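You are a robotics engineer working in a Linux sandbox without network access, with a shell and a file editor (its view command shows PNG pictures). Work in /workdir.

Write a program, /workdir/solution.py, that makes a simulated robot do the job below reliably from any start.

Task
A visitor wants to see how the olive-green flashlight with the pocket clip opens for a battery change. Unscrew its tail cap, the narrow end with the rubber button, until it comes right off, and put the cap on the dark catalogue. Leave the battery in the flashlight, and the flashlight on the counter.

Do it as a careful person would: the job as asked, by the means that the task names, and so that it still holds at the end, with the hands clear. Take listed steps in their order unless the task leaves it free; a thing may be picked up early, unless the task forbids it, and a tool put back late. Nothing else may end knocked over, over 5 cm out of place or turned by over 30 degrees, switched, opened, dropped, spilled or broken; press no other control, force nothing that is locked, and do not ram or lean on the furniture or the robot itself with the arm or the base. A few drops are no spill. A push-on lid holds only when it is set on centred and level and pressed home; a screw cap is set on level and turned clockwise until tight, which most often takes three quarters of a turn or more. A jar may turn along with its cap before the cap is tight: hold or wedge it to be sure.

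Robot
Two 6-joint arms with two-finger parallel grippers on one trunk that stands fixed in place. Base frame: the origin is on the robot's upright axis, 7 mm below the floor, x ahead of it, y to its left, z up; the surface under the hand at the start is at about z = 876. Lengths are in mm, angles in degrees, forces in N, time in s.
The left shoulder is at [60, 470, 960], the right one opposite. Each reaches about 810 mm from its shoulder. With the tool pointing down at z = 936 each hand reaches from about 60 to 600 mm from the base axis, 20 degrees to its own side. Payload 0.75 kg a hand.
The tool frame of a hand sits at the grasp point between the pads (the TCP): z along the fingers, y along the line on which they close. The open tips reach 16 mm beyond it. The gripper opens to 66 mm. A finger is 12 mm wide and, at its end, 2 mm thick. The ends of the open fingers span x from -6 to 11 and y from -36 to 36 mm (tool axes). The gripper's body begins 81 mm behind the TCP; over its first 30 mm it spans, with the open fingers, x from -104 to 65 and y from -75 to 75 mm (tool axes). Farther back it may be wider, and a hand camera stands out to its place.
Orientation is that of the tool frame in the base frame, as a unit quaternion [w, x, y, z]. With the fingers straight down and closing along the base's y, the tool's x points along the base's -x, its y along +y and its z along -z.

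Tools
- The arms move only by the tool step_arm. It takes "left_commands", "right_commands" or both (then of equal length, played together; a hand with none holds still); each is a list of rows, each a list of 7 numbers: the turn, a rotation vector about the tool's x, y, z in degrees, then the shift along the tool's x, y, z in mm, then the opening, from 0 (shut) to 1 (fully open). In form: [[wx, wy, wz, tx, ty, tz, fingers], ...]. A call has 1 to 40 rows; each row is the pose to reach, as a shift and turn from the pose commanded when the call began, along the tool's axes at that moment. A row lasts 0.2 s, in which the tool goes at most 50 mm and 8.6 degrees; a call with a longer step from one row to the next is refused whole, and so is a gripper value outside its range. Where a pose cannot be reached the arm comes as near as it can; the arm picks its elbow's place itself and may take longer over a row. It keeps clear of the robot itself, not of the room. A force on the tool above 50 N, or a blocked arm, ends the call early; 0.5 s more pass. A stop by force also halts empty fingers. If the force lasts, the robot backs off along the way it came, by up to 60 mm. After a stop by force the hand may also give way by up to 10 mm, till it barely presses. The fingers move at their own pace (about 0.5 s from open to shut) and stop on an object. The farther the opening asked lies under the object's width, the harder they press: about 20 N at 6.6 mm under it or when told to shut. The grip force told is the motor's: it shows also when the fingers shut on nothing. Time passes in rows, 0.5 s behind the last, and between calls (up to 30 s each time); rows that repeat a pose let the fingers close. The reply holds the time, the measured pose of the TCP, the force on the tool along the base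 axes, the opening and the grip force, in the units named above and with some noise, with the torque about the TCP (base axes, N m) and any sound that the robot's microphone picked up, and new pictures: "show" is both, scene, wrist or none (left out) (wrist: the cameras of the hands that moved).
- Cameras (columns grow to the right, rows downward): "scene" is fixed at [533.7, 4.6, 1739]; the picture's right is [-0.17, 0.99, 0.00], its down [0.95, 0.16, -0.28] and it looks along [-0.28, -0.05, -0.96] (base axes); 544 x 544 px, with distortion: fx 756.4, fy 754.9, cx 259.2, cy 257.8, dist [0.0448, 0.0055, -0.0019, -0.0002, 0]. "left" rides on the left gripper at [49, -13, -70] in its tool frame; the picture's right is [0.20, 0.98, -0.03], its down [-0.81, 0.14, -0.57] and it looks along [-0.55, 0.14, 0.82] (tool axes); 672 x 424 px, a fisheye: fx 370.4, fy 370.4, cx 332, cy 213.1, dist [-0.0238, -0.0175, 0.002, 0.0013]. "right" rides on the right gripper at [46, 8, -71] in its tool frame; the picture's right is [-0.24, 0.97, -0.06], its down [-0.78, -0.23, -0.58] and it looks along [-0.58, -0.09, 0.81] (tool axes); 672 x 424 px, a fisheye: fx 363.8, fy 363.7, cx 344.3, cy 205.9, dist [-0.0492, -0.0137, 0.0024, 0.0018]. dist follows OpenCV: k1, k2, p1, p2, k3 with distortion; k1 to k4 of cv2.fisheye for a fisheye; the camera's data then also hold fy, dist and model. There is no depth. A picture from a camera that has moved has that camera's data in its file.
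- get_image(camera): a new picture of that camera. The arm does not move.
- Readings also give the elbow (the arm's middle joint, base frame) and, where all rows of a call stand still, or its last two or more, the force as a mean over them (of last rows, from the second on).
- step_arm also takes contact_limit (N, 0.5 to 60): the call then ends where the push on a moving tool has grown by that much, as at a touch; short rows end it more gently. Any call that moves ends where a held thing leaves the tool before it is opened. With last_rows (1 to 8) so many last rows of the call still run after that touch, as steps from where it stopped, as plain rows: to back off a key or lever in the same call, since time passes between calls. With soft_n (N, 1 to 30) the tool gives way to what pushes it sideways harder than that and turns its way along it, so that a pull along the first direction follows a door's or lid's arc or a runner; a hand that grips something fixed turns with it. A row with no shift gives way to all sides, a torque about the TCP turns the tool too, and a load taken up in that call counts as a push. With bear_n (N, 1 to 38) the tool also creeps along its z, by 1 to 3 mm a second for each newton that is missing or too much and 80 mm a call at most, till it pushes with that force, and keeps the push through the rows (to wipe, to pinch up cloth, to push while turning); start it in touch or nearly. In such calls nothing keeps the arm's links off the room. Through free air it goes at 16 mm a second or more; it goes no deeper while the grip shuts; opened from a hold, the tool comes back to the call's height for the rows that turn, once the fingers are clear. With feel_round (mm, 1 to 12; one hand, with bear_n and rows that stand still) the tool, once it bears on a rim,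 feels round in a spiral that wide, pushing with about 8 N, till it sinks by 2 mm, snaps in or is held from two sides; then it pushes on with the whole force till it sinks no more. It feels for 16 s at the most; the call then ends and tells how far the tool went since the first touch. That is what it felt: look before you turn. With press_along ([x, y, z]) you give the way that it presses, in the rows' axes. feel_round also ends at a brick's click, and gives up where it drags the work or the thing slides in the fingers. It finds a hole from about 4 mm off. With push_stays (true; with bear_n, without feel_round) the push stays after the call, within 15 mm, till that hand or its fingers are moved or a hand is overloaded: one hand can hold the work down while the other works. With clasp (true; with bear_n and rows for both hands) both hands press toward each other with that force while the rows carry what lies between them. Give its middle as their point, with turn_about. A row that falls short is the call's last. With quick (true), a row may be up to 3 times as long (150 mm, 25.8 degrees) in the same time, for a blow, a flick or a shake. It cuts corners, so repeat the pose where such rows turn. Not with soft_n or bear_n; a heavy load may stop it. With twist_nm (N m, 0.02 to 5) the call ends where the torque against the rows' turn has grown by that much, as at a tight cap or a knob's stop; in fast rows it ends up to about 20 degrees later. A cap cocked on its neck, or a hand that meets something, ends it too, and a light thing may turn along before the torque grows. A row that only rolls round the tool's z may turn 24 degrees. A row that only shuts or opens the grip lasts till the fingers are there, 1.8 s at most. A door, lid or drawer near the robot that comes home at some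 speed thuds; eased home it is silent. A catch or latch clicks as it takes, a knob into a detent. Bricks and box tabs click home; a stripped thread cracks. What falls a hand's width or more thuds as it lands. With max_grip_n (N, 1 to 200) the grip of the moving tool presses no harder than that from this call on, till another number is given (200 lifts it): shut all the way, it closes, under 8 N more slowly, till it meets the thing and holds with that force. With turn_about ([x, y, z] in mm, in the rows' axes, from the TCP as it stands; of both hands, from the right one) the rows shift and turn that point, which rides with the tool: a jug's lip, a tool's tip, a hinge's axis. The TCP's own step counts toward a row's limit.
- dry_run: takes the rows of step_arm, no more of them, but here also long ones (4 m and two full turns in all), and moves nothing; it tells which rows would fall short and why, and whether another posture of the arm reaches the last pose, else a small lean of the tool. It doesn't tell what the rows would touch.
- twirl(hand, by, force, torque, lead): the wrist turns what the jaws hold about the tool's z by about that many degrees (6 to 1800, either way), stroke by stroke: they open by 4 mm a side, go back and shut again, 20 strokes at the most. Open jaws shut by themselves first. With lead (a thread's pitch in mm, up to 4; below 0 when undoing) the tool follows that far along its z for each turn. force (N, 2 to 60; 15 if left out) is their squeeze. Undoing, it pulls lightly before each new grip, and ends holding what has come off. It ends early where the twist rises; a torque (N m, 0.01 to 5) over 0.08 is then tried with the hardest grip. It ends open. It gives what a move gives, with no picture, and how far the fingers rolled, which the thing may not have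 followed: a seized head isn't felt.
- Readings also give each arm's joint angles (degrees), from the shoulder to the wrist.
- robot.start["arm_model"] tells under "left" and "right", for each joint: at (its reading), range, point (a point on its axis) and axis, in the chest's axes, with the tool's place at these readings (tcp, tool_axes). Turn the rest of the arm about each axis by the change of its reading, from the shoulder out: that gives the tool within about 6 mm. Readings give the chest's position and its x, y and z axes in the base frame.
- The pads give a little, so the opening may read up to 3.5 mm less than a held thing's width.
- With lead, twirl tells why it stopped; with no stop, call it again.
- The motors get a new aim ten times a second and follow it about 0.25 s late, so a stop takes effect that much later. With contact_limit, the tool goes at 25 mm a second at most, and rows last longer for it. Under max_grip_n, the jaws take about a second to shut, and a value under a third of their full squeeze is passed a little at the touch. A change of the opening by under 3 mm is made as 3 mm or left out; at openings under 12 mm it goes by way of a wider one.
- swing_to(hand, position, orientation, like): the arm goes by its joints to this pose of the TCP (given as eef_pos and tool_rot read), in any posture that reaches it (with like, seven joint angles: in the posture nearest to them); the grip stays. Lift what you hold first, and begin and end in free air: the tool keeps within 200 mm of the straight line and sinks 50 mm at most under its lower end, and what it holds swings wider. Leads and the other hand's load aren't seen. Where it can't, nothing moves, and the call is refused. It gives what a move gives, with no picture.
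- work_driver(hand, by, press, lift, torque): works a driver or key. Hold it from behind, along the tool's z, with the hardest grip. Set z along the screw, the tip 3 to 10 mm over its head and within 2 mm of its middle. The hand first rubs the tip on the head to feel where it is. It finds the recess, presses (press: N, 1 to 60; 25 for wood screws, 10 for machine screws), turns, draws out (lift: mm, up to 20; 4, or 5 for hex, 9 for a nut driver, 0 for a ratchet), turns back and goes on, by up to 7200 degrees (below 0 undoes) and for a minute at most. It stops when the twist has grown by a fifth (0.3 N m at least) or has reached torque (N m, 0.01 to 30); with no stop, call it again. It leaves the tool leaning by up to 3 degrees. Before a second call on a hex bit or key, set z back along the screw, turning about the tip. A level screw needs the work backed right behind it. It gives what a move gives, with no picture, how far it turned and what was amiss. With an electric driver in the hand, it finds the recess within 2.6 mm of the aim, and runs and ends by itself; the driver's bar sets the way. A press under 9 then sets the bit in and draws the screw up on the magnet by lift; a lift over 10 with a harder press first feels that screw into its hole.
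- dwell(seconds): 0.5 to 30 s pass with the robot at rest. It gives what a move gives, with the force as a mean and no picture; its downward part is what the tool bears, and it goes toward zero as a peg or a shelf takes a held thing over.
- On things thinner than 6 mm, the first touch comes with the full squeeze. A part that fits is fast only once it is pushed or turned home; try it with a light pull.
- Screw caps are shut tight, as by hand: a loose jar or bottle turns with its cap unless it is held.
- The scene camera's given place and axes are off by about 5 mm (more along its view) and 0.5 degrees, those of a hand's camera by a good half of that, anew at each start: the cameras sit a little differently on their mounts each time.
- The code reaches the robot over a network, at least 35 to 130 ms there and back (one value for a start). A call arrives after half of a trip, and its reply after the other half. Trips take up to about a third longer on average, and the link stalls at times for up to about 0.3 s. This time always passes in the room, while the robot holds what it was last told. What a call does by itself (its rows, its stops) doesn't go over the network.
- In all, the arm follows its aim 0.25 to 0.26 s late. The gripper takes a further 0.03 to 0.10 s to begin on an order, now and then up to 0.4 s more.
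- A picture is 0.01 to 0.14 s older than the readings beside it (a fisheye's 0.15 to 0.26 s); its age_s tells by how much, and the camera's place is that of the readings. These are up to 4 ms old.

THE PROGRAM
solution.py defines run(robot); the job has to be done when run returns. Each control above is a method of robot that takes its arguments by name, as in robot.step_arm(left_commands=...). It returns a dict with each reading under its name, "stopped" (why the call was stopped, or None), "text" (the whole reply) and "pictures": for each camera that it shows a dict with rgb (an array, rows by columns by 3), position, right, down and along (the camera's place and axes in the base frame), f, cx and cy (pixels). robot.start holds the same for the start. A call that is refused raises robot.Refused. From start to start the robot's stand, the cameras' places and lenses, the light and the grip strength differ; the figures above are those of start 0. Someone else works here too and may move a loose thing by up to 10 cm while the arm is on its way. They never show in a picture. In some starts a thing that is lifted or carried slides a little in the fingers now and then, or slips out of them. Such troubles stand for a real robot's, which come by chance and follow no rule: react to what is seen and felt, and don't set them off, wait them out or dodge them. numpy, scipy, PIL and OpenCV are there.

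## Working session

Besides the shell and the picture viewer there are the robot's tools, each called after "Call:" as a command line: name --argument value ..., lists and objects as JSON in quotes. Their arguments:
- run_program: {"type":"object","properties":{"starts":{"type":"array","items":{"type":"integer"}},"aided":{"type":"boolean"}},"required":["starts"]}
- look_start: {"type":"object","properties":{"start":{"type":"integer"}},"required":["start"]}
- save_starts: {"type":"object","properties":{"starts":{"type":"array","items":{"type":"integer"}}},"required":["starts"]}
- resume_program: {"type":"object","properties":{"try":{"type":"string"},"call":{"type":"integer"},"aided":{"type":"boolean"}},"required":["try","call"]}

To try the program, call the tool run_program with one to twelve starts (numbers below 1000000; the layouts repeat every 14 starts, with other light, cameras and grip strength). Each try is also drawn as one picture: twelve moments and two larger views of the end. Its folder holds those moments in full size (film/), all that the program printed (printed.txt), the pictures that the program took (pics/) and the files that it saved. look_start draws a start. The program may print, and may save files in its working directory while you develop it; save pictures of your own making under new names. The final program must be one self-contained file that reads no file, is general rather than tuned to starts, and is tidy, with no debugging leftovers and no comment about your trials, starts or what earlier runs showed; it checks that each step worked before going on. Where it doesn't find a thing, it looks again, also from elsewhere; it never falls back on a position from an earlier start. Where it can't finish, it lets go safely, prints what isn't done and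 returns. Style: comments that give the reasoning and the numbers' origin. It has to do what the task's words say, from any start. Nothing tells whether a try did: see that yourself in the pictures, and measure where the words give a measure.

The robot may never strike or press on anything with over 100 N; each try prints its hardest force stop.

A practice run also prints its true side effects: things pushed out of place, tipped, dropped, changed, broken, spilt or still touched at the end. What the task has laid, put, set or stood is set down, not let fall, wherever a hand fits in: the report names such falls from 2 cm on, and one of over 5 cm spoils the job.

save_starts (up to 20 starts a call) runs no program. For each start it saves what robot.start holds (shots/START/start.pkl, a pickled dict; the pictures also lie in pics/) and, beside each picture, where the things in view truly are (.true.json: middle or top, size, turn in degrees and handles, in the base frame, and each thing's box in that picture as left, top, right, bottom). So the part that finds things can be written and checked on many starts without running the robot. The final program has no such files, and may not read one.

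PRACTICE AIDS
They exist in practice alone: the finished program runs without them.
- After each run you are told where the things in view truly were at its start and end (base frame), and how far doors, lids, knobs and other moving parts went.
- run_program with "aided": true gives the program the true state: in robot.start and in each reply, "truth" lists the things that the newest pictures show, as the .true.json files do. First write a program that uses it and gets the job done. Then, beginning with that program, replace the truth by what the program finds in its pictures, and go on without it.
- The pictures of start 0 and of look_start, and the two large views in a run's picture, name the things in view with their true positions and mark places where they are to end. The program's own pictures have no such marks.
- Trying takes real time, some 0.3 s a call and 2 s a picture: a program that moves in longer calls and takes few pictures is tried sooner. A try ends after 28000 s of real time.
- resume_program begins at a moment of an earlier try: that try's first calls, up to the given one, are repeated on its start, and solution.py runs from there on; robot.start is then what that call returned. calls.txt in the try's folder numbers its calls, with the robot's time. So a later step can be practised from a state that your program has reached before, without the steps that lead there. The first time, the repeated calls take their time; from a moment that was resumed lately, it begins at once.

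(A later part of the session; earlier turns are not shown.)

```bash
cd /workdir && cat parts/60_job.py
```

```text
# ---------------------------------------------------------------- looking and handling

class Workplace:
    """The two arms, what is known of the counter, and ways to look at and handle things."""

    def __init__(self, robot):
        self.scene = Camera(robot, "scene")
        self.arms = left, right = Arm(robot, "left"), Arm(robot, "right")
        left.other, right.other = right, left
        self.estimate = Estimate(self.arms)
        self.overviews = []                 # pictures that show the surroundings
        self.catalogue = None               # its outline

    @property
    def length(self):
        return self.estimate.length

    @property
    def body(self):
        return self.estimate.body

    @property
    def cap(self):
        return self.estimate.cap

    @property
    def home(self):
        """Where the flashlight stood on the counter."""
        return self.estimate.home.pose.p

    def located(self, picture):
        return self.estimate.locate(picture) if isinstance(picture, View) else picture

    def planner(self, spare=0):
        """A planner for things as they are known now; spare raises the counter."""
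        bottles = []
        for picture in self.overviews:
            for place in bottle_places(self.located(picture), self.home[2], self.length):
                same = [group for group in bottles if norm(np.mean(group, 0) - place) < 70]
                if same:
                    same[0].append(place)
                else:
                    bottles.append([place])
        clearings = [(self.home, 90)]
        if self.catalogue is not None:
            clearings.append((self.catalogue.mean(0), 110))
        return Planner(self.estimate, self.home[2] + spare, clearings,
                       [np.median(group, 0) for group in bottles])

    def go(self, arm, goal, spare=0):
        """Takes the arm round all that is in the way to a posture or a tool pose."""
        q = arm.joints_for(goal) if isinstance(goal, Pose) else goal
        arm.follow(self.planner(spare).route(arm, q), 30 if arm.holds else 40)

    def park(self, arm):
        if np.abs(arm.joints - RAISED)[1:5].max() > 8:
            self.go(arm, np.r_[np.clip(arm.joints[0], -30, 20), RAISED[1:]])

    def sweep(self, arm, waists):
        """Pictures of the counter from high up, with the camera rolled to the top."""
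        views = []
        arm.follow(np.linspace(arm.joints, np.r_[arm.joints[0], RAISED[1:]], 20)[1:], 40)
        for waist in waists:
            arm.follow(np.linspace(arm.joints, np.r_[waist, RAISED[1:5], 160], 20)[1:], 40)
            views.append(View(arm))
        return views

    def view_of(self, arm, point, distance, spare=0):
        self.go(arm, self.planner(spare).lookout(arm, point, distance), spare)
        self.overviews.append(View(arm))
        return self.overviews[-1]

    def views_round(self, arms, point):
        """Views of a point and then of ever more of the counter round it, taken as needed."""
        for distance in (240, 380):
            for arm in arms:
                yield self.view_of(arm, point, distance)
                if arm.other in arms:
                    self.park(arm)
        for aside in rot_z([0, 90, 180, 270]) @ [170, 0, 0]:
            yield self.view_of(arms[0], point + aside, 300)

    def notice(self, thing, view, unsure=8):
        """Finds a thing that no hand holds: where it was, or else anywhere in the view."""
        if not thing.lost and self.estimate.look(thing, view):
            return True
        levels = self.home[2] + 4 + np.linspace(-unsure, unsure, 5)
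        found = [each for lying in (False, True)
                 for each in spot(self.located(view), self.length, thing.profile, levels, lying)]
        if not found:
            return False
        best = max(found, key=lambda each: each.quality - norm(each.pose.p - thing.pose.p) / 1500)
        self.estimate.place(thing, best.pose, [30, 30, unsure], 5)
        return self.estimate.take_in(thing, best)

    def search(self, thing, arm):
        free = [each for each in (arm, arm.other) if not each.holds]
        if not any(self.notice(thing, view) for view in self.views_round(free, self.estimate.centre(thing))):
            raise Trouble(f"the {thing.name} is nowhere to be seen")

    def look(self, arm, thing):
        return self.estimate.look(thing, View(arm))

    def trace_catalogue(self, camera, since=0):
        """Its outline by the overviews from this one on; the camera's own and newest go first."""
        pictures = sorted(self.overviews[since:][::-1], key=lambda picture: picture.camera is not camera)
        return catalogue_outline(map(self.located, pictures), np.r_[self.home[:2], self.catalogue_top()],
                                 self.length, self.catalogue)

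    def find_catalogue(self, arms):
        """Looks till a new view shows some of the catalogue, and all views together most of it."""
        since, found = len(self.overviews), False
        near = self.home if self.catalogue is None else np.r_[self.catalogue.mean(0), self.home[2]]
        for view in self.views_round(arms, near):
            if self.trace_catalogue(view.camera, since) is not None:
                found, self.catalogue = True, self.trace_catalogue(view.camera)
                if cover_share(self.catalogue, self.length) > MOST:
                    break
        if not found:
            raise Trouble("the dark catalogue was not found")

    def catalogue_top(self):
        return self.home[2] + CATALOGUE_THICKNESS * self.length

    def close_in(self, arm, thing, grip, rolls=(), backs=(STAND_OFF, 28), within=1.2):
        """Brings the open fingers round the thing, steering by pictures. Views with
        the hand rolled tell how the camera sits against the fingers."""
        self.go(arm, (thing.pose @ grip).backed(backs[0]))
        here, planner, seen = arm.joints, self.planner(), False
        for roll in rolls:
            swept = np.linspace(here, here + [0, 0, 0, 0, 0, arm.sign * roll], 8)
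            if arm.leeway(swept).min() > 0 and planner.gaps(planner.balls(arm, swept), planner.others(arm)).min() > 10:
                arm.follow(swept[-1:], 40, learn=False)
                seen |= self.look(arm, thing)
        arm.roll_to(arm.sign * here[5])
        for back in backs[1:] + (0,):
            # Someone may move a loose thing at any time, so of that only the newest view counts.
            seen = self.look(arm, thing) or (seen and thing.holder is not None)
            if not seen:
                raise Trouble(f"the {thing.name} is not where it was")
            arm.reach((thing.pose @ grip).backed(back), within=3 if back else within)

    def shut_on(self, arm, thing):
        """The parts are 0.15 to 0.21 lengths wide; the pads give by up to 3.5 mm."""
        arm.fingers(0)
        if not 0.122 * self.length < arm.width < 0.26 * self.length:
            raise Trouble(f"the {arm.side} hand shut to {arm.width:.0f} mm, which doesn't fit the {thing.name}")
        self.estimate.loosen(thing, 1, 1)
        self.estimate.gripped(arm, thing)

    def let_go(self, arm):
        arm.relax()
        arm.fingers(AJAR)
        arm.retreat(-arm.tool.z * STAND_OFF, 15)
        arm.fingers(FULL_OPENING)

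    def set_down(self, thing, tool):
        """Lowers in small steps till the hand no longer follows them, then lets go."""
        arm = thing.holder
        arm.reach(tool.shifted(UP * 24), within=2.5)
        arm.slide(tool.shifted(UP * 12), 5)
        heights = [np.inf, np.inf, arm.tool.p[2]]
        while heights[-1] > tool.p[2] - 25:
            arm.creep(UP * -2.5)
            heights.append(arm.tool.p[2])
            # 5 mm of lost way is a push of about 10 N with these soft joints.
            if heights[-4] - heights[-1] < 2.5:
                break
        else:
            arm.retreat(UP * STAND_OFF)
            raise Trouble(f"the {thing.name} met nothing to stand on")
        self.estimate.hand_over(thing, None)
        self.estimate.loosen(thing, 2, 3)
        self.let_go(arm)


# ---------------------------------------------------------------- the job

class Job(Workplace):
    """The steps. The worker is the hand that fetches the flashlight, turns the cap
    and puts both down; the other one holds the flashlight meanwhile."""

    def __init__(self, robot):
        super().__init__(robot)
        self.worker = None
        self.offering = None                # the posture in which the other arm holds the flashlight
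        self.cap_stance = np.eye(3)         # the cap's way up, in its own frame
        self.handled = False
        self.checked = False                # both parts were seen after they were last handled
        self.battery_seen = False

    # ------------------------------------------------------------ choices

    def turning_grip(self):
        """The finger tips, 16 mm long, end 3.5 mm short of the cap's rim."""
        return grip_pose(RIM * self.length + 19.5, 0, 0)

    def stands(self):
        return not self.body.lost and angle_between(self.body.pose.z, UP) < 30

    def fetching_grip(self, arm):
        if self.stands():
            return self.planner().grip(arm, self.body.pose, TUBE_GRIP * self.length)
        return self.planner().low_grip(arm, self.body.pose, 0.65 * self.length, np.arange(75, 29, -5))

    def cap_foot(self):
        """The cap is as wide as it is high, so its middle is as high whichever way it rests."""
        return Pose(self.estimate.middle(self.cap), self.cap_stance).backed((1 - RIM) / 2 * self.length)

    def cap_places(self):
        """Places well inside the catalogue's outline, and a cost for being near its edge."""
        low, high = self.catalogue.min(0), self.catalogue.max(0)
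        grid = np.mgrid[low[0]:high[0]:14, low[1]:high[1]:14].reshape(2, -1).T
        depth = depth_in(self.catalogue, grid)
        keep = depth >= min(32, depth.max())
        return np.c_[grid[keep], np.full(keep.sum(), self.catalogue_top())], ((depth.max() - depth[keep]) / 30) ** 2

    def cap_landing(self, arm, local):
        """From a tilt of 24 degrees the squat cap still rocks onto its rim."""
        return self.planner().landing(arm, local @ self.cap_foot(), *self.cap_places(), np.arange(0, 25, 6))

    def laying_grip(self):
        """A leaning grip on the cap, by which the worker reaches the catalogue's middle."""
        places, costs = self.cap_places()
        there = Pose(places[np.argmin(costs)]) @ self.cap_foot().inverse()
        return self.planner().grip(self.worker, there, RIM * self.length + 18)[0]

    def worker_for(self, grip):
        """The hand that best reaches both the flashlight and the catalogue."""
        def cost(arm):
            lay = 0 if self.catalogue is None else self.cap_landing(arm, self.turning_grip().inverse())[1]
            return grip(arm)[1] + min(lay, 15)

        return min(self.arms, key=cost)

    # ------------------------------------------------------------ steps

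    def survey(self):
        """Finds the standing flashlight: first ahead and where the arms point, then all round."""
        for all_round in (False, True):
            self.overviews = []
            for arm in self.arms:
                waists = np.arange(70, -141, -30) if all_round else np.arange(55, min(-36, arm.joints[0] - 30), -30)
                self.overviews += self.sweep(arm, waists[::-1])
            self.overviews.append(Picture(self.scene))
            # Any counter height is tried at which these arms could work.
            found = [sighting for picture in self.overviews
                     for sighting in spot(picture, self.length, WHOLE, np.arange(780, 1081, 20))
                     if min(norm(sighting.pose.p - arm.shoulder) for arm in self.arms) < 850]

            def votes(one):
                return one.support + sum((each.support * each.cover) ** 2 for each in found
                                         if norm(each.pose.p - one.pose.p) < 130) * 5

            if any(self.confirm(sighting, found) for sighting in sorted(found, key=votes, reverse=True)[:3]):
                return
        raise Trouble("the olive flashlight was not found")

    def confirm(self, sighting, found):
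        """Takes a closer look at a sighting. The counter's height is at first
        as unsure as the flashlight's size, so the arm keeps farther off."""
        self.estimate = Estimate(self.arms)
        self.estimate.place(self.body, Pose(sighting.pose.p), 50, 0.1)
        for each in sorted(found, key=lambda each: -each.support):
            if isinstance(each.picture, View) and each.support > 0.6:
                self.estimate.take_in(self.body, each)
        self.estimate.mark_home()
        self.catalogue = self.trace_catalogue(sighting.picture.camera)
        arm = self.worker_for(self.fetching_grip)
        if self.notice(self.body, self.view_of(arm, self.estimate.centre(self.body), 330, spare=50), unsure=40):
            self.worker = arm
            self.estimate.mark_home()
        return self.worker is not None

    def note_home(self):
        """Till the robot takes the flashlight, its place is wherever it has been stood."""
        if self.stands() and not self.handled:
            self.estimate.mark_home()

    def fetch(self):
        body = self.body
        self.checked = False
        if cover_share(self.catalogue, self.length) < MOST / 2:
            self.find_catalogue([self.worker])
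        for _ in range(2):
            looker = self.worker
            self.search(body, looker)
            self.note_home()
            self.worker = self.worker_for(self.fetching_grip)
            self.park(self.worker.other)
            if self.worker is looker:
                break
        self.pick_up(self.worker, body, self.fetching_grip(self.worker)[0])
        if self.stands() and body.local.inverse().p[2] > TUBE_GRIP * self.length + 18:
            self.stand()
            raise Trouble("the flashlight slid too far in the fingers to be carried")
        # By now the hand's camera is known well, and with it what its pictures show.
        if (outline := self.trace_catalogue(self.worker.camera)) is not None:
            self.catalogue = outline

    def pick_up(self, arm, thing, grip):
        arm.fingers(FULL_OPENING if thing is self.body and self.stands() else AJAR)
        self.close_in(arm, thing, grip, rolls=(-60, 60))
        self.note_home()
        self.handled = True
        self.shut_on(arm, thing)
        self.estimate.hand_over(thing, arm)
        arm.retreat(UP * LIFT)
        self.look(arm, thing)

    def pass_on(self):
        worker, helper, body = self.worker, self.worker.other, self.body
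        pose, grip = self.planner().meeting(worker, body, self.home)
        self.park(helper)
        self.go(worker, pose @ body.local.inverse())
        self.look(worker, body)
        self.close_in(helper, body, grip, rolls=(-80, 80), backs=(FAR_OFF, STAND_OFF, 28), within=2.5)
        self.change_hands(helper)

    def change_hands(self, taker):
        self.shut_on(taker, self.body)
        self.estimate.hand_over(self.body, taker)
        self.let_go(taker.other)
        self.estimate.loosen(self.body, 1, 1)
        self.look(taker.other, self.body)

    def cap_gives(self):
        """Pulls by 9 mm. A free cap follows; one on its thread follows by under 1 mm."""
        worker, start = self.worker, self.worker.tool

        def height():
            return self.body.pose.inverse().at(worker.tool.p)[2]

        before = height()
        worker.slide(start.shifted(9 * self.body.pose.z), 5, learn=False)
        return height() - before > 4

    def unscrew(self):
        worker, body, cap = self.worker, self.body, self.cap
        self.offering = worker.other.joints
        grip = self.turning_grip()
        grip = grip.rolled(ROLL - worker.sign * worker.joints_for(body.pose @ grip)[5])
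        self.close_in(worker, body, grip, rolls=(-240, -120))
        for _ in range(9):
            self.shut_on(worker, body)
            in_hand = worker.tool.inverse() @ body.pose
            worker.roll_to(-ROLL)
            seated = worker.tool
            if self.cap_gives():
                break
            worker.slide(seated, 5, learn=False)
            worker.relax()
            worker.fingers(AJAR)
            worker.roll_to(ROLL)
            self.look(worker, body)
            worker.reach(body.pose @ grip)
        else:
            raise Trouble("the cap is still on after seven turns")
        if self.cap_landing(worker, in_hand)[1] > EASY:
            # Pointing down, the hand doesn't reach the catalogue. So the loose cap
            # rests over the battery while the hand takes it anew, at a slant.
            worker.slide(seated, 5, learn=False)
            self.let_go(worker)
            self.close_in(worker, body, self.planner().grip_like(worker, body.pose, self.laying_grip()))
            self.shut_on(worker, body)
            in_hand = worker.tool.inverse() @ body.pose
            if not self.cap_gives():
                raise Trouble("the cap has caught on its thread again")
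        body.profile = OPEN
        self.estimate.place(cap, in_hand, 1.5, 2, holder=worker)
        # Slowly at first, for the battery reaches 12 mm into the cap.
        worker.retreat(body.pose.z * 18, 5)
        worker.retreat(body.pose.z * 38)
        self.look(worker, body)

    def lay_cap(self):
        cap, arm = self.cap, self.cap.holder
        if arm.other.holds and self.planner().elbow_room(arm, self.cap_landing(arm, cap.local)[0]) < 50:
            self.go(arm.other, self.offering - [35, 0, 0, 0, 0, 0])
        # If the cover doesn't show under the hand, the catalogue is sought anew.
        # If it then still doesn't show, that is put down to glare on its gloss.
        for _ in range(2):
            self.find_catalogue([arm])
            self.estimate.look(cap, self.overviews[-1])
            tool = self.cap_landing(arm, cap.local)[0]
            there = tool @ cap.local
            self.go(arm, tool.shifted(UP * LIFT))
            view = View(arm)
            self.estimate.look(cap, view)
            if cover_round(view, (there @ self.cap_foot()).p):
                break
        self.set_down(cap, there @ cap.local.inverse())
        self.look(arm, cap)

    def take_back(self):
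        """The grip is one with which the worker can stand the flashlight as it stood."""
        worker, helper, body = self.worker, self.worker.other, self.body
        if self.offering is not None and norm(helper.joints - self.offering) > 10:
            self.park(worker)
            self.go(helper, self.offering)
        grip = self.planner().grip(worker, Pose(self.home), TUBE_GRIP * self.length)[0]
        self.close_in(worker, body, self.planner().grip_like(worker, body.pose, grip))
        self.change_hands(worker)
        self.look(worker, body)

    def counter_places(self):
        """Places on the bare counter within 4 cm of the flashlight's, and their costs."""
        aside = np.r_[[[0, 0, 0]], *(rot_z(np.arange(0, 360, 30)) @ [radius, 0, 0] for radius in (20, 38))]
        places = self.home + aside
        room = -depth_in(self.catalogue, places) - 18
        if self.cap.local and not self.cap.holder:
            room = np.minimum(room, norm((places - self.estimate.centre(self.cap))[:, :2]) - 30)
        return places, norm(aside) / 10 + 10 * pinch(column(room), 15)

    def stand(self):
        body, arm = self.body, self.body.holder
        self.park(arm.other)
        tool = self.planner().landing(arm, body.local, *self.counter_places(), [0], spin_cost=2)[0]
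        there = tool @ body.local
        self.go(arm, tool.shifted(UP * LIFT))
        self.look(arm, body)
        self.set_down(body, there @ body.local.inverse())
        self.look(arm, body)

    def check(self):
        """Looks at both parts from above, and at the battery and the catalogue."""
        worker, since = self.worker, len(self.overviews)
        self.search(self.body, worker)
        self.battery_seen = battery_shows(self.located(self.overviews[-1]), self.body.pose, self.length)
        self.search(self.cap, worker)
        # More views are taken while glare leaves in doubt what the cap stands on.
        centre = self.estimate.centre(self.cap)
        for _ in itertools.chain([None], self.views_round([worker], centre)):
            seen = self.trace_catalogue(worker.camera, since)
            if depth_in(seen, [centre])[0] > CAP_MARGIN or cover_share(seen, self.length) > MOST:
                self.catalogue = self.trace_catalogue(worker.camera)
                break
        self.checked = True

    def cap_is_laid(self):
        return bool(self.cap.local and not self.cap.holder and not self.cap.lost
                    and depth_in(self.catalogue, [self.estimate.centre(self.cap)])[0] > CAP_MARGIN)

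    def fetch_cap(self):
        """Picks up a cap that has fallen or lies beside the catalogue."""
        cap = self.cap

        def grip(arm):
            upright = abs(cap.pose.z[2]) > 0.7
            return self.planner().low_grip(arm, cap.pose, self.estimate.middle(cap)[2],
                                           LEANS if upright else np.r_[90, 30:151:10])

        self.checked = False
        arm = self.worker_for(grip)
        self.park(arm.other)
        self.search(cap, arm)
        self.cap_stance = cap.pose.R.T
        self.pick_up(arm, cap, grip(arm)[0])

    def withdraw(self):
        for arm in self.arms:
            if not arm.holds:
                self.park(arm)

    def recover(self):
        """After a mishap: notes what the hands still hold, and frees the rest."""
        body, cap = self.body, self.cap
        for arm in self.arms:
            arm.fingers(arm.opening * FULL_OPENING)
        slid_off = cap.holder and not cap.holder.holds and norm(cap.pose.p - body.pose.p) < 40
        for thing in (cap, body):
            if thing.holder and not thing.holder.holds:
                other = thing.holder.other
                if thing is body and other.holds and other is not cap.holder:
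                    self.estimate.hand_over(body, other)
                else:
                    self.estimate.lose(thing, self.home[2])
        for arm in self.arms:
            near = any(thing.local and norm(self.estimate.centre(thing) - arm.tool.p) < 110 for thing in (body, cap))
            if arm not in (body.holder, cap.holder) and (near or arm.opening < 1):
                self.let_go(arm)
        if slid_off and not battery_shows(self.located(View(self.worker)), body.pose, self.length):
            cap.local, body.profile = None, WHOLE

    # ------------------------------------------------------------ their order

    def next_step(self):
        body, cap = self.body, self.cap
        if not self.worker:
            return self.survey
        if not cap.local:
            return {None: self.fetch, self.worker: self.pass_on}.get(body.holder, self.unscrew)
        if cap.holder:
            return self.lay_cap
        if body.holder:
            return self.stand if body.holder is self.worker else self.take_back
        if not self.checked:
            return self.check
        if not self.stands():
            return self.fetch
        return None if self.cap_is_laid() else self.fetch_cap

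    def next_way_out(self):
        """The steps that empty the hands when the job can't be finished."""
        if self.cap.holder:
            return self.put_cap_aside
        if self.body.holder:
            return self.stand if self.body.holder is self.worker else self.take_back
        return None

    def put_cap_aside(self):
        arm = self.cap.holder
        places = self.home + rot_z(np.arange(0, 360, 30)) @ [55, 0, 0]
        tool = self.planner().landing(arm, self.cap.local @ self.cap_foot(), places, np.zeros(12), (0, 15, 30, 45))[0]
        self.go(arm, tool.shifted(UP * LIFT))
        self.set_down(self.cap, tool)

    def work(self, next_step, patience):
        """Does step after step, and carries on after so many mishaps."""
        for mishaps in range(patience):
            try:
                if mishaps or next_step == self.next_way_out:
                    self.recover()
                while step := next_step():
                    step()
                if self.worker:
                    self.withdraw()
                return True
            except Trouble as trouble:
                print(f"Mishap: {trouble}.")
        return False

    def left_undone(self):
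        if not self.worker:
            return ["the flashlight was not found"]
        faults = {"the cap is still on": not self.cap.local,
                  "the cap is not on the catalogue": not self.cap_is_laid(),
                  "the flashlight does not stand on the counter": self.body.holder or not self.stands(),
                  "the battery was not seen in the flashlight": self.checked and not self.battery_seen,
                  "a hand found no safe place to let go": any(arm.holds for arm in self.arms)}
        return [fault for fault, holds in faults.items() if holds]


def run(robot):
    job = Job(robot)
    if not job.work(job.next_step, patience=10):
        job.work(job.next_way_out, patience=3)
    undone = job.left_undone()
    print("Not done: " + "; ".join(undone) + "." if undone else "Done.")
```

```bash
cd /workdir && cat parts/10_geometry.py parts/20_vision.py parts/25_find.py
```

```text
import itertools

import cv2
import numpy as np
from scipy.spatial.transform import Rotation

UP = np.array([0.0, 0.0, 1.0])


class Trouble(Exception):
    """A step did not work; the message says what was seen or felt."""


# ---------------------------------------------------------------- geometry
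# Lengths are in mm and angles in degrees. Most functions also take stacks of
# vectors, rotations or poses, so that a search can rate many tries at once.

def dot(a, b):
    return np.sum(a * b, axis=-1)


def norm(v):
    return np.linalg.norm(v, axis=-1)


def column(x):
    return np.asarray(x, float)[..., None]


def unit(v):
    return v / column(norm(v) + 1e-12)


def ramp(x, low, high):
    return np.clip((x - low) / (high - low), 0, 1)


def turn(vector):
    """Rotation matrix of a rotation vector."""
    flat = np.radians(np.reshape(vector, (-1, 3)))
    return Rotation.from_rotvec(flat).as_matrix().reshape(np.shape(vector) + (3,))


def turn_vector(rot):
    return np.degrees(Rotation.from_matrix(rot).as_rotvec())


def rot_y(angle):
    return turn(column(angle) * [0, 1, 0])


def rot_z(angle):
    return turn(column(angle) * UP)


def angle_between(a, b):
    return np.degrees(np.arctan2(norm(np.cross(a, b)), dot(a, b)))


def align(a, b):
    """The least rotation that takes direction a to direction b."""
    return turn(unit(np.cross(a, b)) * column(angle_between(a, b)))


def across(v, axis):
    """The part of v that is square to the unit vector axis."""
    return v - axis * column(dot(v, axis))


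def bearing(v):
    return np.degrees(np.arctan2(v[..., 1], v[..., 0]))


def slopes(function, x, step=0.01):
    """Jacobian by differences."""
    value = function(x)
    return np.array([function(x + step * e) - value for e in np.eye(len(x))]).T / step


def cheapest(cost, guess, spread, counts, narrowing=0.6):
    """Random search: each round scatters tries, ever closer, round the best so far."""
    random = np.random.default_rng(0)
    best = np.atleast_2d(np.array(guess, float))
    for k, count in enumerate(counts):
        scatter = random.normal(size=(count, best.shape[1])) * spread * narrowing ** k
        tries = np.r_[best, best[random.integers(len(best), size=count)] + scatter]
        best = tries[np.argsort(cost(tries))[:12]]
    return best[0]


class Pose:
    """A frame: place p and axes R (columns)."""

    def __init__(self, p=(0, 0, 0), R=np.eye(3)):
        self.p, self.R = np.array(p, float), np.array(R, float)

    def __matmul__(self, other):
        return Pose(self.p + (self.R @ column(other.p))[..., 0], self.R @ other.R)

    def pick(self, index):
        """One pose of a stack."""
        return Pose(np.broadcast_to(self.p, self.R.shape[:-1])[index], self.R[index])

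    def inverse(self):
        return Pose(R=self.R.swapaxes(-1, -2)) @ Pose(-self.p)

    def at(self, points):
        """Where a point, or a list of points, of this frame lies."""
        if np.ndim(points) == 1:
            return self.p + self.R @ points
        return self.p[..., None, :] + points @ self.R.swapaxes(-1, -2)

    def shifted(self, by):
        return Pose(self.p + by, self.R)

    def backed(self, by):
        return self.shifted(-by * self.z)

    def rolled(self, angle):
        return Pose(self.p, self.R @ rot_z(angle))

    def turned(self, rot, about):
        return Pose(about, rot) @ self.shifted(-about)

    def toward(self, other, share):
        """The poses at these shares of the straight way to other."""
        return Pose(self.p + column(share) * (other.p - self.p),
                    self.R @ turn(column(share) * turn_vector(self.R.T @ other.R)))

    @property
    def z(self):
        return self.R[..., 2]


# ---------------------------------------------------------------- pictures

class Camera:
    """Takes pictures, and learns its colour cast from the first ones, which look down."""

    def __init__(self, robot, name):
        self.robot, self.name, self.casts = robot, name, []

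    def shoot(self):
        return self.robot.get_image(camera=self.name)["pictures"][self.name]

    def cast(self, tint, light):
        """The commonest tint of the dim parts is that of the grey mat and robot."""
        if len(self.casts) < 5:
            dim = tint[(light > 28) & (light < max(70, np.percentile(light, 30)))][::7]
            cast = np.array([np.percentile(dim[:, 0], 25), np.median(dim[:, 1])])
            for _ in range(8):
                cast = np.average(dim, axis=0, weights=np.exp(-np.sum((dim - cast) ** 2, 1) / 0.005))
            self.casts.append(cast)
        return np.float32(np.median(self.casts, axis=0))


class Picture:
    """A new picture with its lens, its place and its colour maps."""

    def __init__(self, camera):
        self.camera = camera
        self.data = data = camera.shoot()
        axes = np.array([data["right"], data["down"], data["along"]], float).T
        self.pose = Pose(data["position"], Rotation.from_matrix(axes).as_matrix())
        rgb = np.asarray(data["rgb"], np.float32)
        self.light = cv2.GaussianBlur(rgb.mean(2), (0, 0), 0.7)
        # Colour is judged by ratios of the channels, which shading hardly changes.
        red, green, blue = np.moveaxis(np.log(rgb + 4), 2, 0)
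        tint = np.dstack([(red + green) / 2 - blue, green - red])
        # Deep shade is grainy, so there the tint is a mean over more of the shade.
        shade = np.float32(ramp(self.light, 24, 14))[..., None]
        wide = cv2.GaussianBlur(np.dstack([tint * shade, shade]), (0, 0), 3.0)
        tint = (1 - shade) * cv2.GaussianBlur(tint, (0, 0), 1.0) + shade * wide[..., :2] / (wide[..., 2:] + 1e-3)
        self.yellow, self.green = np.moveaxis(tint - camera.cast(tint, self.light), 2, 0).copy()
        # Olive is a dark yellow. Carpet and wood are redder, and lids lighter.
        shade = shade[..., 0]
        self.olive = (ramp(self.yellow - 0.05 * shade, 0.05, 0.13) * ramp(self.light, 135, 90)
                      * ramp(self.green + 0.3 * self.yellow + 0.06 * shade, -0.035, 0.005)
                      * ramp(self.green, 0.25, 0.15))
        # The battery's wrap and the catalogue's title; glints make them paler.
        self.teal = ramp(self.green + 0.15 * ramp(self.light, 50, 80), 0.2, 0.36) * ramp(self.yellow, 0.04, -0.02)
        self.olive_or_teal = np.maximum(self.olive, self.teal)

    def paint(self, profile):
        """How much each pixel has the colour of this part."""
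        return self.olive_or_teal if profile is OPEN else self.olive

    def project(self, points):
        x, y, z = np.moveaxis((points - self.pose.p) @ self.pose.R, -1, 0)
        k = self.data["dist"]
        if self.data["model"] == "fisheye":
            r = np.hypot(x, y) + 1e-9
            t = np.arctan2(r, z)
            t2 = np.minimum(t * t, 1.5)
            t = t * (1 + t2 * (k[0] + t2 * (k[1] + t2 * (k[2] + t2 * k[3]))))
            u, v = x / r * t, y / r * t
        else:
            a, b = x / np.maximum(z, 1), y / np.maximum(z, 1)
            r2 = np.minimum(a * a + b * b, 2)
            radial = 1 + r2 * (k[0] + r2 * (k[1] + r2 * k[4]))
            u = a * radial + 2 * k[2] * a * b + k[3] * (r2 + 2 * a * a)
            v = b * radial + 2 * k[3] * a * b + k[2] * (r2 + 2 * b * b)
        return np.stack([self.data["cx"] + self.data["f"] * u,
                         self.data["cy"] + self.data["fy"] * v], -1)

    def rays(self, pixels):
        uv = ((np.reshape(pixels, (-1, 2)) - [self.data["cx"], self.data["cy"]])
              / [self.data["f"], self.data["fy"]])
        lens = cv2.fisheye if self.data["model"] == "fisheye" else cv2
        flat = lens.undistortPoints(uv[:, None], np.eye(3), np.array(self.data["dist"], float))
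        return unit(np.c_[flat.reshape(-1, 2), np.ones(len(uv))]) @ self.pose.R.T

    def shows(self, pixels, margin=0):
        size = np.array(self.light.shape[::-1]) - 1
        return np.all((pixels >= margin) & (pixels <= size - margin), axis=-1)

    @staticmethod
    def sample(image, pixels):
        """Values of image at an (n, m, 2) array of pixels; 0 outside."""
        return cv2.remap(image, pixels.astype(np.float32), None, cv2.INTER_LINEAR)


# ---------------------------------------------------------------- the flashlight's outline

# (height, radius) from the lens end, in shares of the length from the lens to
# the cap's top; measured on side views. The length itself is found by looking.
BODY = [(0.03, 0.106), (0.26, 0.106), (0.355, 0.082), (0.385, 0.076), (0.825, 0.074)]
CAP = [(0.826, 0.086), (0.927, 0.087), (0.982, 0.082), (1.0, 0.071)]
NECK, BATTERY = [(0.826, 0.068), (0.86, 0.068)], [(0.861, 0.058), (0.917, 0.058)]
WHOLE, OPEN = BODY + CAP, BODY + NECK + BATTERY
BUTTON = 0.78                       # the cap's button, or the battery's pole: its share of the top's radius
RIM = CAP[0][0]
HEAD_GRIP = 0.15                    # the middle of the head, which is the widest part
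TUBE_GRIP = 0.76                    # just under the neck; the battery above it is thinner


def outline(picture, pose, length, profile):
    """Points of the outline that the camera sees, in the thing's own frame,
    and for each the direction in the picture that leads out of the olive."""
    height, radius = np.array(profile).T * length
    eye = pose.inverse().at(picture.pose.p)
    toward, off_axis = np.arctan2(eye[1], eye[0]), np.hypot(eye[0], eye[1]) + 1e-6

    def ring(h, r, a):
        return np.stack(np.broadcast_arrays(r * np.cos(toward + a), r * np.sin(toward + a), h), -1)

    def see(points):
        return picture.project(pose.at(points))

    # Candidates: each rim, and on each cone the two lines that a ray grazes.
    around = np.linspace(0, 2 * np.pi, 36, endpoint=False)
    points = [ring(h, r, around) for h, r in zip(height, radius)]
    onward = [ring(h, r, around + 0.02) for h, r in zip(height, radius)]
    solid = np.zeros(np.array(picture.light.shape) * 2, np.uint8)
    for i in range(len(height) - 1):
        steps = int((height[i + 1] - height[i]) / 2.5)
        slope = (radius[i + 1] - radius[i]) / (height[i + 1] - height[i])
        graze = (radius[i] + slope * (eye[2] - height[i])) / off_axis
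        h = np.linspace(height[i], height[i + 1], steps + 2)
        r = np.interp(h, height, radius)
        discs = see(ring(h[:, None], r[:, None], around)).clip(-2000, 2000)
        for k in range(0, steps + 1, 3):
            hull = cv2.convexHull(np.int32(discs[k:k + 4].reshape(-1, 2) * 32))
            cv2.fillConvexPoly(solid, hull, 1, shift=4)
        if steps and abs(graze) < 1:
            for a in (np.arccos(graze), -np.arccos(graze)):
                points.append(ring(h[1:-1], r[1:-1], a))
                onward.append(ring(h[1:-1] + 0.3, r[1:-1] + 0.3 * slope, a))
    points, onward = np.concatenate(points), np.concatenate(onward)
    pixels = see(points)
    normals = unit(see(onward) - pixels)[:, ::-1] * [1, -1]
    # Those with the thing on one side only belong to the outline.
    sides = picture.sample(solid, 2 * (pixels[:, None] + normals[:, None] * [[1.3], [-1.3]]))
    normals[sides[:, 0] > 0] *= -1
    keep = (sides[:, 0] != sides[:, 1]) & picture.shows(pixels, 4)
    points, normals = points[keep], normals[keep]
    # From above, the button or the pole is a sharp ring inside the top.
    if eye[2] - height[-1] > 0.7 * off_axis:
        button = ring(height[-1], BUTTON * radius[-1], around)
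        pixels = see(button)
        points = np.r_[points, button]
        normals = np.r_[normals, unit(pixels.mean(0) - pixels)]
    return points, normals


def find_edges(picture, profile, pixels, normals, span):
    """How far along each normal the olive ends (pixels), and how clearly."""
    steps = np.arange(-span - 5, span + 5.1, 0.5)
    line = pixels[:, None] + normals[:, None] * steps[:, None]
    tangents = (normals[:, ::-1] * [1, -1])[:, None]
    olive, light, yellow = (sum(picture.sample(image, line + k * tangents) for k in (-1.5, 0, 1.5)) / 3
                            for image in (picture.paint(profile), picture.light, picture.yellow))
    # The olive map tells which edge is meant, the sharper brightness where it is.
    olive = cv2.blur(olive, (9, 1))
    inside, outside = olive[:, 4:-16], olive[:, 16:-4]
    slope = np.hypot((light[:, 11:-7] - light[:, 7:-11]) / 50, (yellow[:, 11:-7] - yellow[:, 7:-11]) * 1.5)
    before, here, after = slope[:, :-2], slope[:, 1:-1], slope[:, 2:]
    clear = ((here >= before) & (here > after)) * ramp(here, 0.02, 0.14) \
        * (0.2 + 0.8 * ramp(inside - outside, 0, 0.5)) * (1 - outside)
    steps = steps[10:-10]
    best = np.arange(len(pixels)), np.argmax(clear * here ** 0.2 * np.exp(-(steps / span) ** 2), axis=1)
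    fine = 0.25 * (after[best] - before[best]) / (2 * here[best] - before[best] - after[best] + 1e-6)
    return steps[best[1]] + np.clip(fine, -0.25, 0.25), clear[best]


def overlap(picture, feet, axes, length, profile):
    """Rates many placings at once: the olive that each covers, less the other
    colours that it covers, and all that it covers (as solid angles)."""
    height, radius = np.array(profile).T * length
    slices = 16
    thick = (height[-1] - height[0]) / slices
    h = np.r_[height[0] + thick * (np.arange(slices) + 0.5), height[0], height[-1]]
    r = np.interp(np.minimum(h, height[-1] - 3), height, radius)
    middle = feet[:, None] + axes[:, None] * h[:, None]
    sight = middle - picture.pose.p
    far = norm(sight)
    steep = -dot(sight, axes[:, None]) / far
    side = unit(np.cross(axes, sight[:, 0]))[:, None] * r[:, None]
    out = unit(across(sight[:, 0], axes))[:, None] * (r[-2:] * [-1, 1])[:, None] * np.sign(steep[:, -2:, None])

    def gain(points):
        # Fingers and glints may hide olive, so other colours count less.
        pixels = picture.project(points)
        return 1.6 * picture.sample(picture.paint(profile), pixels) - 0.6 * picture.shows(pixels)

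    # A strip along the axis, and half a disc at each end.
    area = np.c_[2 * r[:-2] * thick * np.sqrt(1 - steep[:, :-2] ** 2),
                 np.pi / 2 * r[-2:] ** 2 * np.abs(steep[:, -2:])] / far ** 2
    strip = sum(gain((middle + k * side)[:, :-2]) for k in (-0.88, -0.44, 0, 0.44, 0.88)) / 5
    ends = sum(gain(middle[:, -2:] + a * side[:, -2:] + b * out)
               for a, b in ((-0.8, 0.3), (0, 0.85), (0.8, 0.3))) / 3
    score = np.sum(area * np.c_[strip, ends], axis=1)
    button = np.pi * (BUTTON * radius[-1] / far[:, -1]) ** 2 * np.maximum(steep[:, -1], 0)
    return score - 1.5 * button * gain(middle[:, -1:] + axes[:, None])[:, 0], area.sum(1)


def middle_of(profile, length):
    return UP * (profile[0][0] + profile[-1][0]) / 2 * length


def displaced(pose, middle, x):
    """The pose, shifted by x[:3] and tilted about its middle by x[3:] degrees."""
    return pose.turned(turn(x[..., 3:] @ pose.R[:, :2].T), pose.at(middle)).shifted(x[..., :3])


def displacement(pose, middle, other):
    """The x for which displaced(pose, middle, x) has the axis of other."""
    return np.r_[other.at(middle) - pose.at(middle),
                 turn_vector(align(pose.z, other.z)) @ pose.R[:, :2]]


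class Sighting:
    """The outline, fitted to a picture near a guess whose displacement has the
    covariance doubt. The pose has its origin at the lens, z toward the tail."""

    def __init__(self, picture, guess, doubt, length, profile):
        self.picture, self.length, self.profile = picture, length, profile
        self.middle = middle_of(profile, length)
        self.support = 0.0                  # share of the outline that lies on edges
        self.cover = 0.0                    # share of the inside that is olive
        self.doubt = np.eye(5) * 1e6
        spread = np.linalg.cholesky(doubt)
        self.pose = self._place(guess, spread)
        for reach in (4.0, 3.0, 2.0, 1.5, 1.5):
            self._refine(guess, spread, reach)
        score, area = overlap(picture, self.pose.p[None], self.pose.z[None], length, profile)
        self.cover = float((score[0] / area[0] + 0.6) / 1.6)
        # A true fit has 60 to 90 % of its outline on edges, less behind fingers.
        self.quality = self.support + 0.5 * min(self.cover, 0.9)
        self.sound = self.quality > 0.6 and min(self.support, self.cover) > 0.3

    def _place(self, guess, spread):
        """The placing that covers the most olive, and is not too unlikely."""
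        shape = self.length, self.profile
        size = overlap(self.picture, guess.p[None], guess.z[None], *shape)[1]

        def cost(tries):
            poses = displaced(guess, self.middle, tries @ spread.T)
            score, area = overlap(self.picture, poses.p, poses.z, *shape)
            return 0.006 * dot(tries, tries) - score / (0.7 * size + 0.3 * area)

        best = cheapest(cost, np.zeros(5), 1.0, (5000, 2500, 1500, 1000), narrowing=0.43)
        return displaced(guess, self.middle, spread @ best)

    def _refine(self, guess, spread, reach):
        """Pulls the outline onto the edges within reach mm of it. The clip, glints
        and fingers hide or falsify some, so edges that lie far off count little."""
        picture, pose = self.picture, self.pose
        sight = pose.at(self.middle) - picture.pose.p
        per_mm = min(picture.data["f"] / norm(sight), 8)
        points, normals = outline(picture, pose, self.length, self.profile)
        if len(points) < 20:
            self.support = 0.0
            return
        pixels = picture.project(pose.at(points))
        offset, clear = find_edges(picture, self.profile, pixels, normals, max(3, round(reach * per_mm)))
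        effect = slopes(lambda x: np.sum(
            picture.project(displaced(pose, self.middle, x).at(points)) * normals, axis=1), np.zeros(5))
        prior = np.linalg.inv(spread @ spread.T) * 3
        wanted = displacement(pose, self.middle, guess)
        slack = max(0.7, 0.2 * reach * per_mm)
        x = np.zeros(5)
        for wider in (4, 3, 2, 1.5, 1, 1, 1, 1):
            weight = clear / ((wider * slack) ** 2 + (offset - effect @ x) ** 2)
            x = np.linalg.solve(effect.T * weight @ effect + prior,
                                effect.T * weight @ offset + prior @ wanted)
        self.pose = displaced(pose, self.middle, x)
        self.support = float(np.mean((clear > 0.3) & (np.abs(offset - effect @ x) < max(1.2, 0.6 * per_mm))))
        # Neighbouring edge points err alike, so only a tenth of them count. Blur
        # may shift all of them by 0.3 pixels, and the profile is good to 1.2 %.
        inverse = np.linalg.inv(effect.T * weight @ effect + 1e-6 * np.eye(5))
        swell = 0.3 * inverse @ effect.T @ weight
        depth = np.r_[0.012 * sight, 0, 0]
        self.doubt = 10 * inverse + np.outer(swell, swell) + np.outer(depth, depth) + 0.5 ** 2 * np.eye(5)


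# ---------------------------------------------------------------- finding things

COVER = np.array([1.06, 1.55])      # the catalogue's sides, in flashlight lengths
CATALOGUE_THICKNESS = 0.064         # likewise, about 9 mm; the touch tells the rest
CAP_MARGIN = 15                     # a little more than the cap's radius
MOST = 0.8                          # this much of the cover tells its middle within 2 cm


def blobs(mask, least):
    """The pixel coordinates of each patch of a mask, largest first."""
    mask = cv2.morphologyEx(mask.astype(np.uint8), cv2.MORPH_CLOSE, np.ones((5, 5)))
    _, labels, stats, _ = cv2.connectedComponentsWithStats(mask)
    order = [i for i in np.argsort(-stats[:, 4]) if i and stats[i, 4] >= least]
    return [np.argwhere(labels == i)[:, ::-1].astype(float) for i in order[:30]]


def on_level(picture, pixels, z):
    """Where the rays of these pixels meet the height z."""
    rays = picture.rays(pixels)
    return picture.pose.p + rays * column((z - picture.pose.p[2]) / np.minimum(rays[:, 2], -0.05))


def spot(picture, length, profile, levels, lying=False):
    """Sightings of olive things of this shape that rest on one of these heights."""
    middle = middle_of(profile, length)
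    radii = np.array(profile)[:, 1] * length
    rots, rise = [np.eye(3)], middle[2]
    if lying:
        rots, rise = rot_z(np.arange(0, 360, 10)) @ rot_y(90), radii.max()
    found = []
    for pixels in blobs(picture.olive > 0.5, 60):
        centres = on_level(picture, pixels.mean(0), np.asarray(levels) + rise)
        poses = Pose(np.repeat(centres, len(rots), 0), np.tile(rots, (len(centres), 1, 1))) @ Pose(-middle)
        score, area = overlap(picture, poses.p, poses.z, length, profile)
        shared = (score + 0.6 * area) / 1.6
        likeness = shared / (area + len(pixels) / picture.data["f"] ** 2 - shared)
        best = np.argmax(likeness)
        if likeness[best] > 0.3:
            guess = poses.pick(best)
            sight = guess.at(middle) - picture.pose.p
            depth = np.r_[sight / sight[2] * (np.ptp(levels) / 6 + 3), 0, 0]
            doubt = np.diag(np.square([8.0, 8, 8, 4, 4])) + np.outer(depth, depth)
            found.append(Sighting(picture, guess, doubt, length, profile))
    return [sighting for sighting in found if sighting.sound]


def bottle_places(picture, counter, length):
    """Where water bottles stand. They are clear, but their lids are bright yellow,
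    0.22 flashlight lengths wide, and 1.5 such lengths over the counter."""
    yellow = (picture.yellow > 0.4) & (picture.light > 70) & (picture.green > -0.4)
    places = []
    for pixels in blobs(yellow, 40):
        place = on_level(picture, pixels.mean(0), counter + 1.5 * length)[0]
        sight = place - picture.pose.p
        sides = np.sort(cv2.minAreaRect(np.float32(pixels))[1]) * norm(sight) / picture.data["f"]
        if sight[2] < -0.35 * norm(sight) and sides[0] > 0.11 * length and sides[1] < 0.4 * length:
            places.append(place[:2])
    return places


def from_above(picture, centre, half, step):
    """A square of the level plane through centre: its points, whether each has the
    dark green of the catalogue's cover, and whether it has the teal of its title."""
    grid = np.arange(-half, half + 1, step)
    points = np.dstack(np.broadcast_arrays(centre[0] + grid, centre[1] + grid[:, None], centre[2]))
    pixels = picture.project(points)
    green, yellow, light, teal = (picture.sample(image, pixels)
                                  for image in (picture.green, picture.yellow, picture.light, picture.teal))
    title = (teal > 0.8) & (yellow > -0.45) & (light > 70)
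    green, yellow = (cv2.GaussianBlur(image, (0, 0), 1.2) for image in (green, yellow))
    cover = (green - yellow > 0.06) & (green > 0.03 - 0.5 * yellow) & (yellow < 0.05) & (light > 18) & (light < 235)
    return points, cv2.morphologyEx(cover.astype(np.uint8), cv2.MORPH_OPEN, np.ones((5, 5))) > 0, title


def convex(points):
    return cv2.convexHull(np.float32(points[:, :2]))[:, 0].astype(float)


def depth_in(hull, points):
    """How far inside a convex outline each point lies; below 0 outside, or with no outline."""
    return np.array([-np.inf if hull is None else
                     cv2.pointPolygonTest(np.float32(hull), (float(p[0]), float(p[1])), True) for p in points])


def cover_share(hull, length):
    """An outline's area, in catalogue covers."""
    return 0 if hull is None else cv2.contourArea(np.float32(hull)) / np.prod(COVER * length)


def could_be_cover(hull, length):
    """Sizes vary, and views disagree, by up to a quarter of a flashlight's length."""
    return np.all(np.sort(cv2.minAreaRect(np.float32(hull))[1]) < (COVER + 0.25) * length)


def catalogue_outline(pictures, near, length, known):
    """The catalogue's convex outline in the base's x and y, on the level of near, or
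    None. Glare and fingers hide parts of it, so pictures are added till it is whole.
    A part that doesn't fit with those before it was seen at another time, and ends that."""
    step, outline = 3.0, None
    for picture in pictures:
        points, cover, title = from_above(picture, near, 480, step)
        for cells in blobs(cover, 0.05 * (length / step) ** 2):
            inside = tuple(cells.astype(int).T[::-1])
            part, middle = convex(points[inside]), points[inside].mean(0)
            # Shadows may be as bluish as the cover, and the battery is as teal as the title.
            titled = title[inside].sum() > 8 and cover_share(part, length) > 0.2
            expected = max(depth_in(hull, [middle])[0] for hull in (known, outline)) > 0
            if (titled or expected) and could_be_cover(part, length) and angle_between(picture.pose.p - middle, UP) < 55:
                joined = part if outline is None else convex(np.r_[outline, part])
                if not could_be_cover(joined, length):
                    return outline
                outline = joined
        if cover_share(outline, length) > MOST:
            break
    return outline


def cover_round(picture, point):
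    """Whether a close view shows the catalogue's cover on all sides of a point."""
    points, cover, _ = from_above(picture, point, 90, 2.0)
    return cover.any() and depth_in(convex(points[cover]), [point])[0] > 12


def battery_shows(picture, pose, length):
    """Whether there is teal where the battery stands out of the open flashlight."""
    height, radius = np.array(BATTERY[-1]) * length
    rings = [rot_z(np.arange(0, 360, 10)) @ [radius, 0, height - down] for down in (0, 3, 6)]
    return picture.sample(picture.teal, picture.project(pose.at(np.array(rings)))).mean() > 0.1
```

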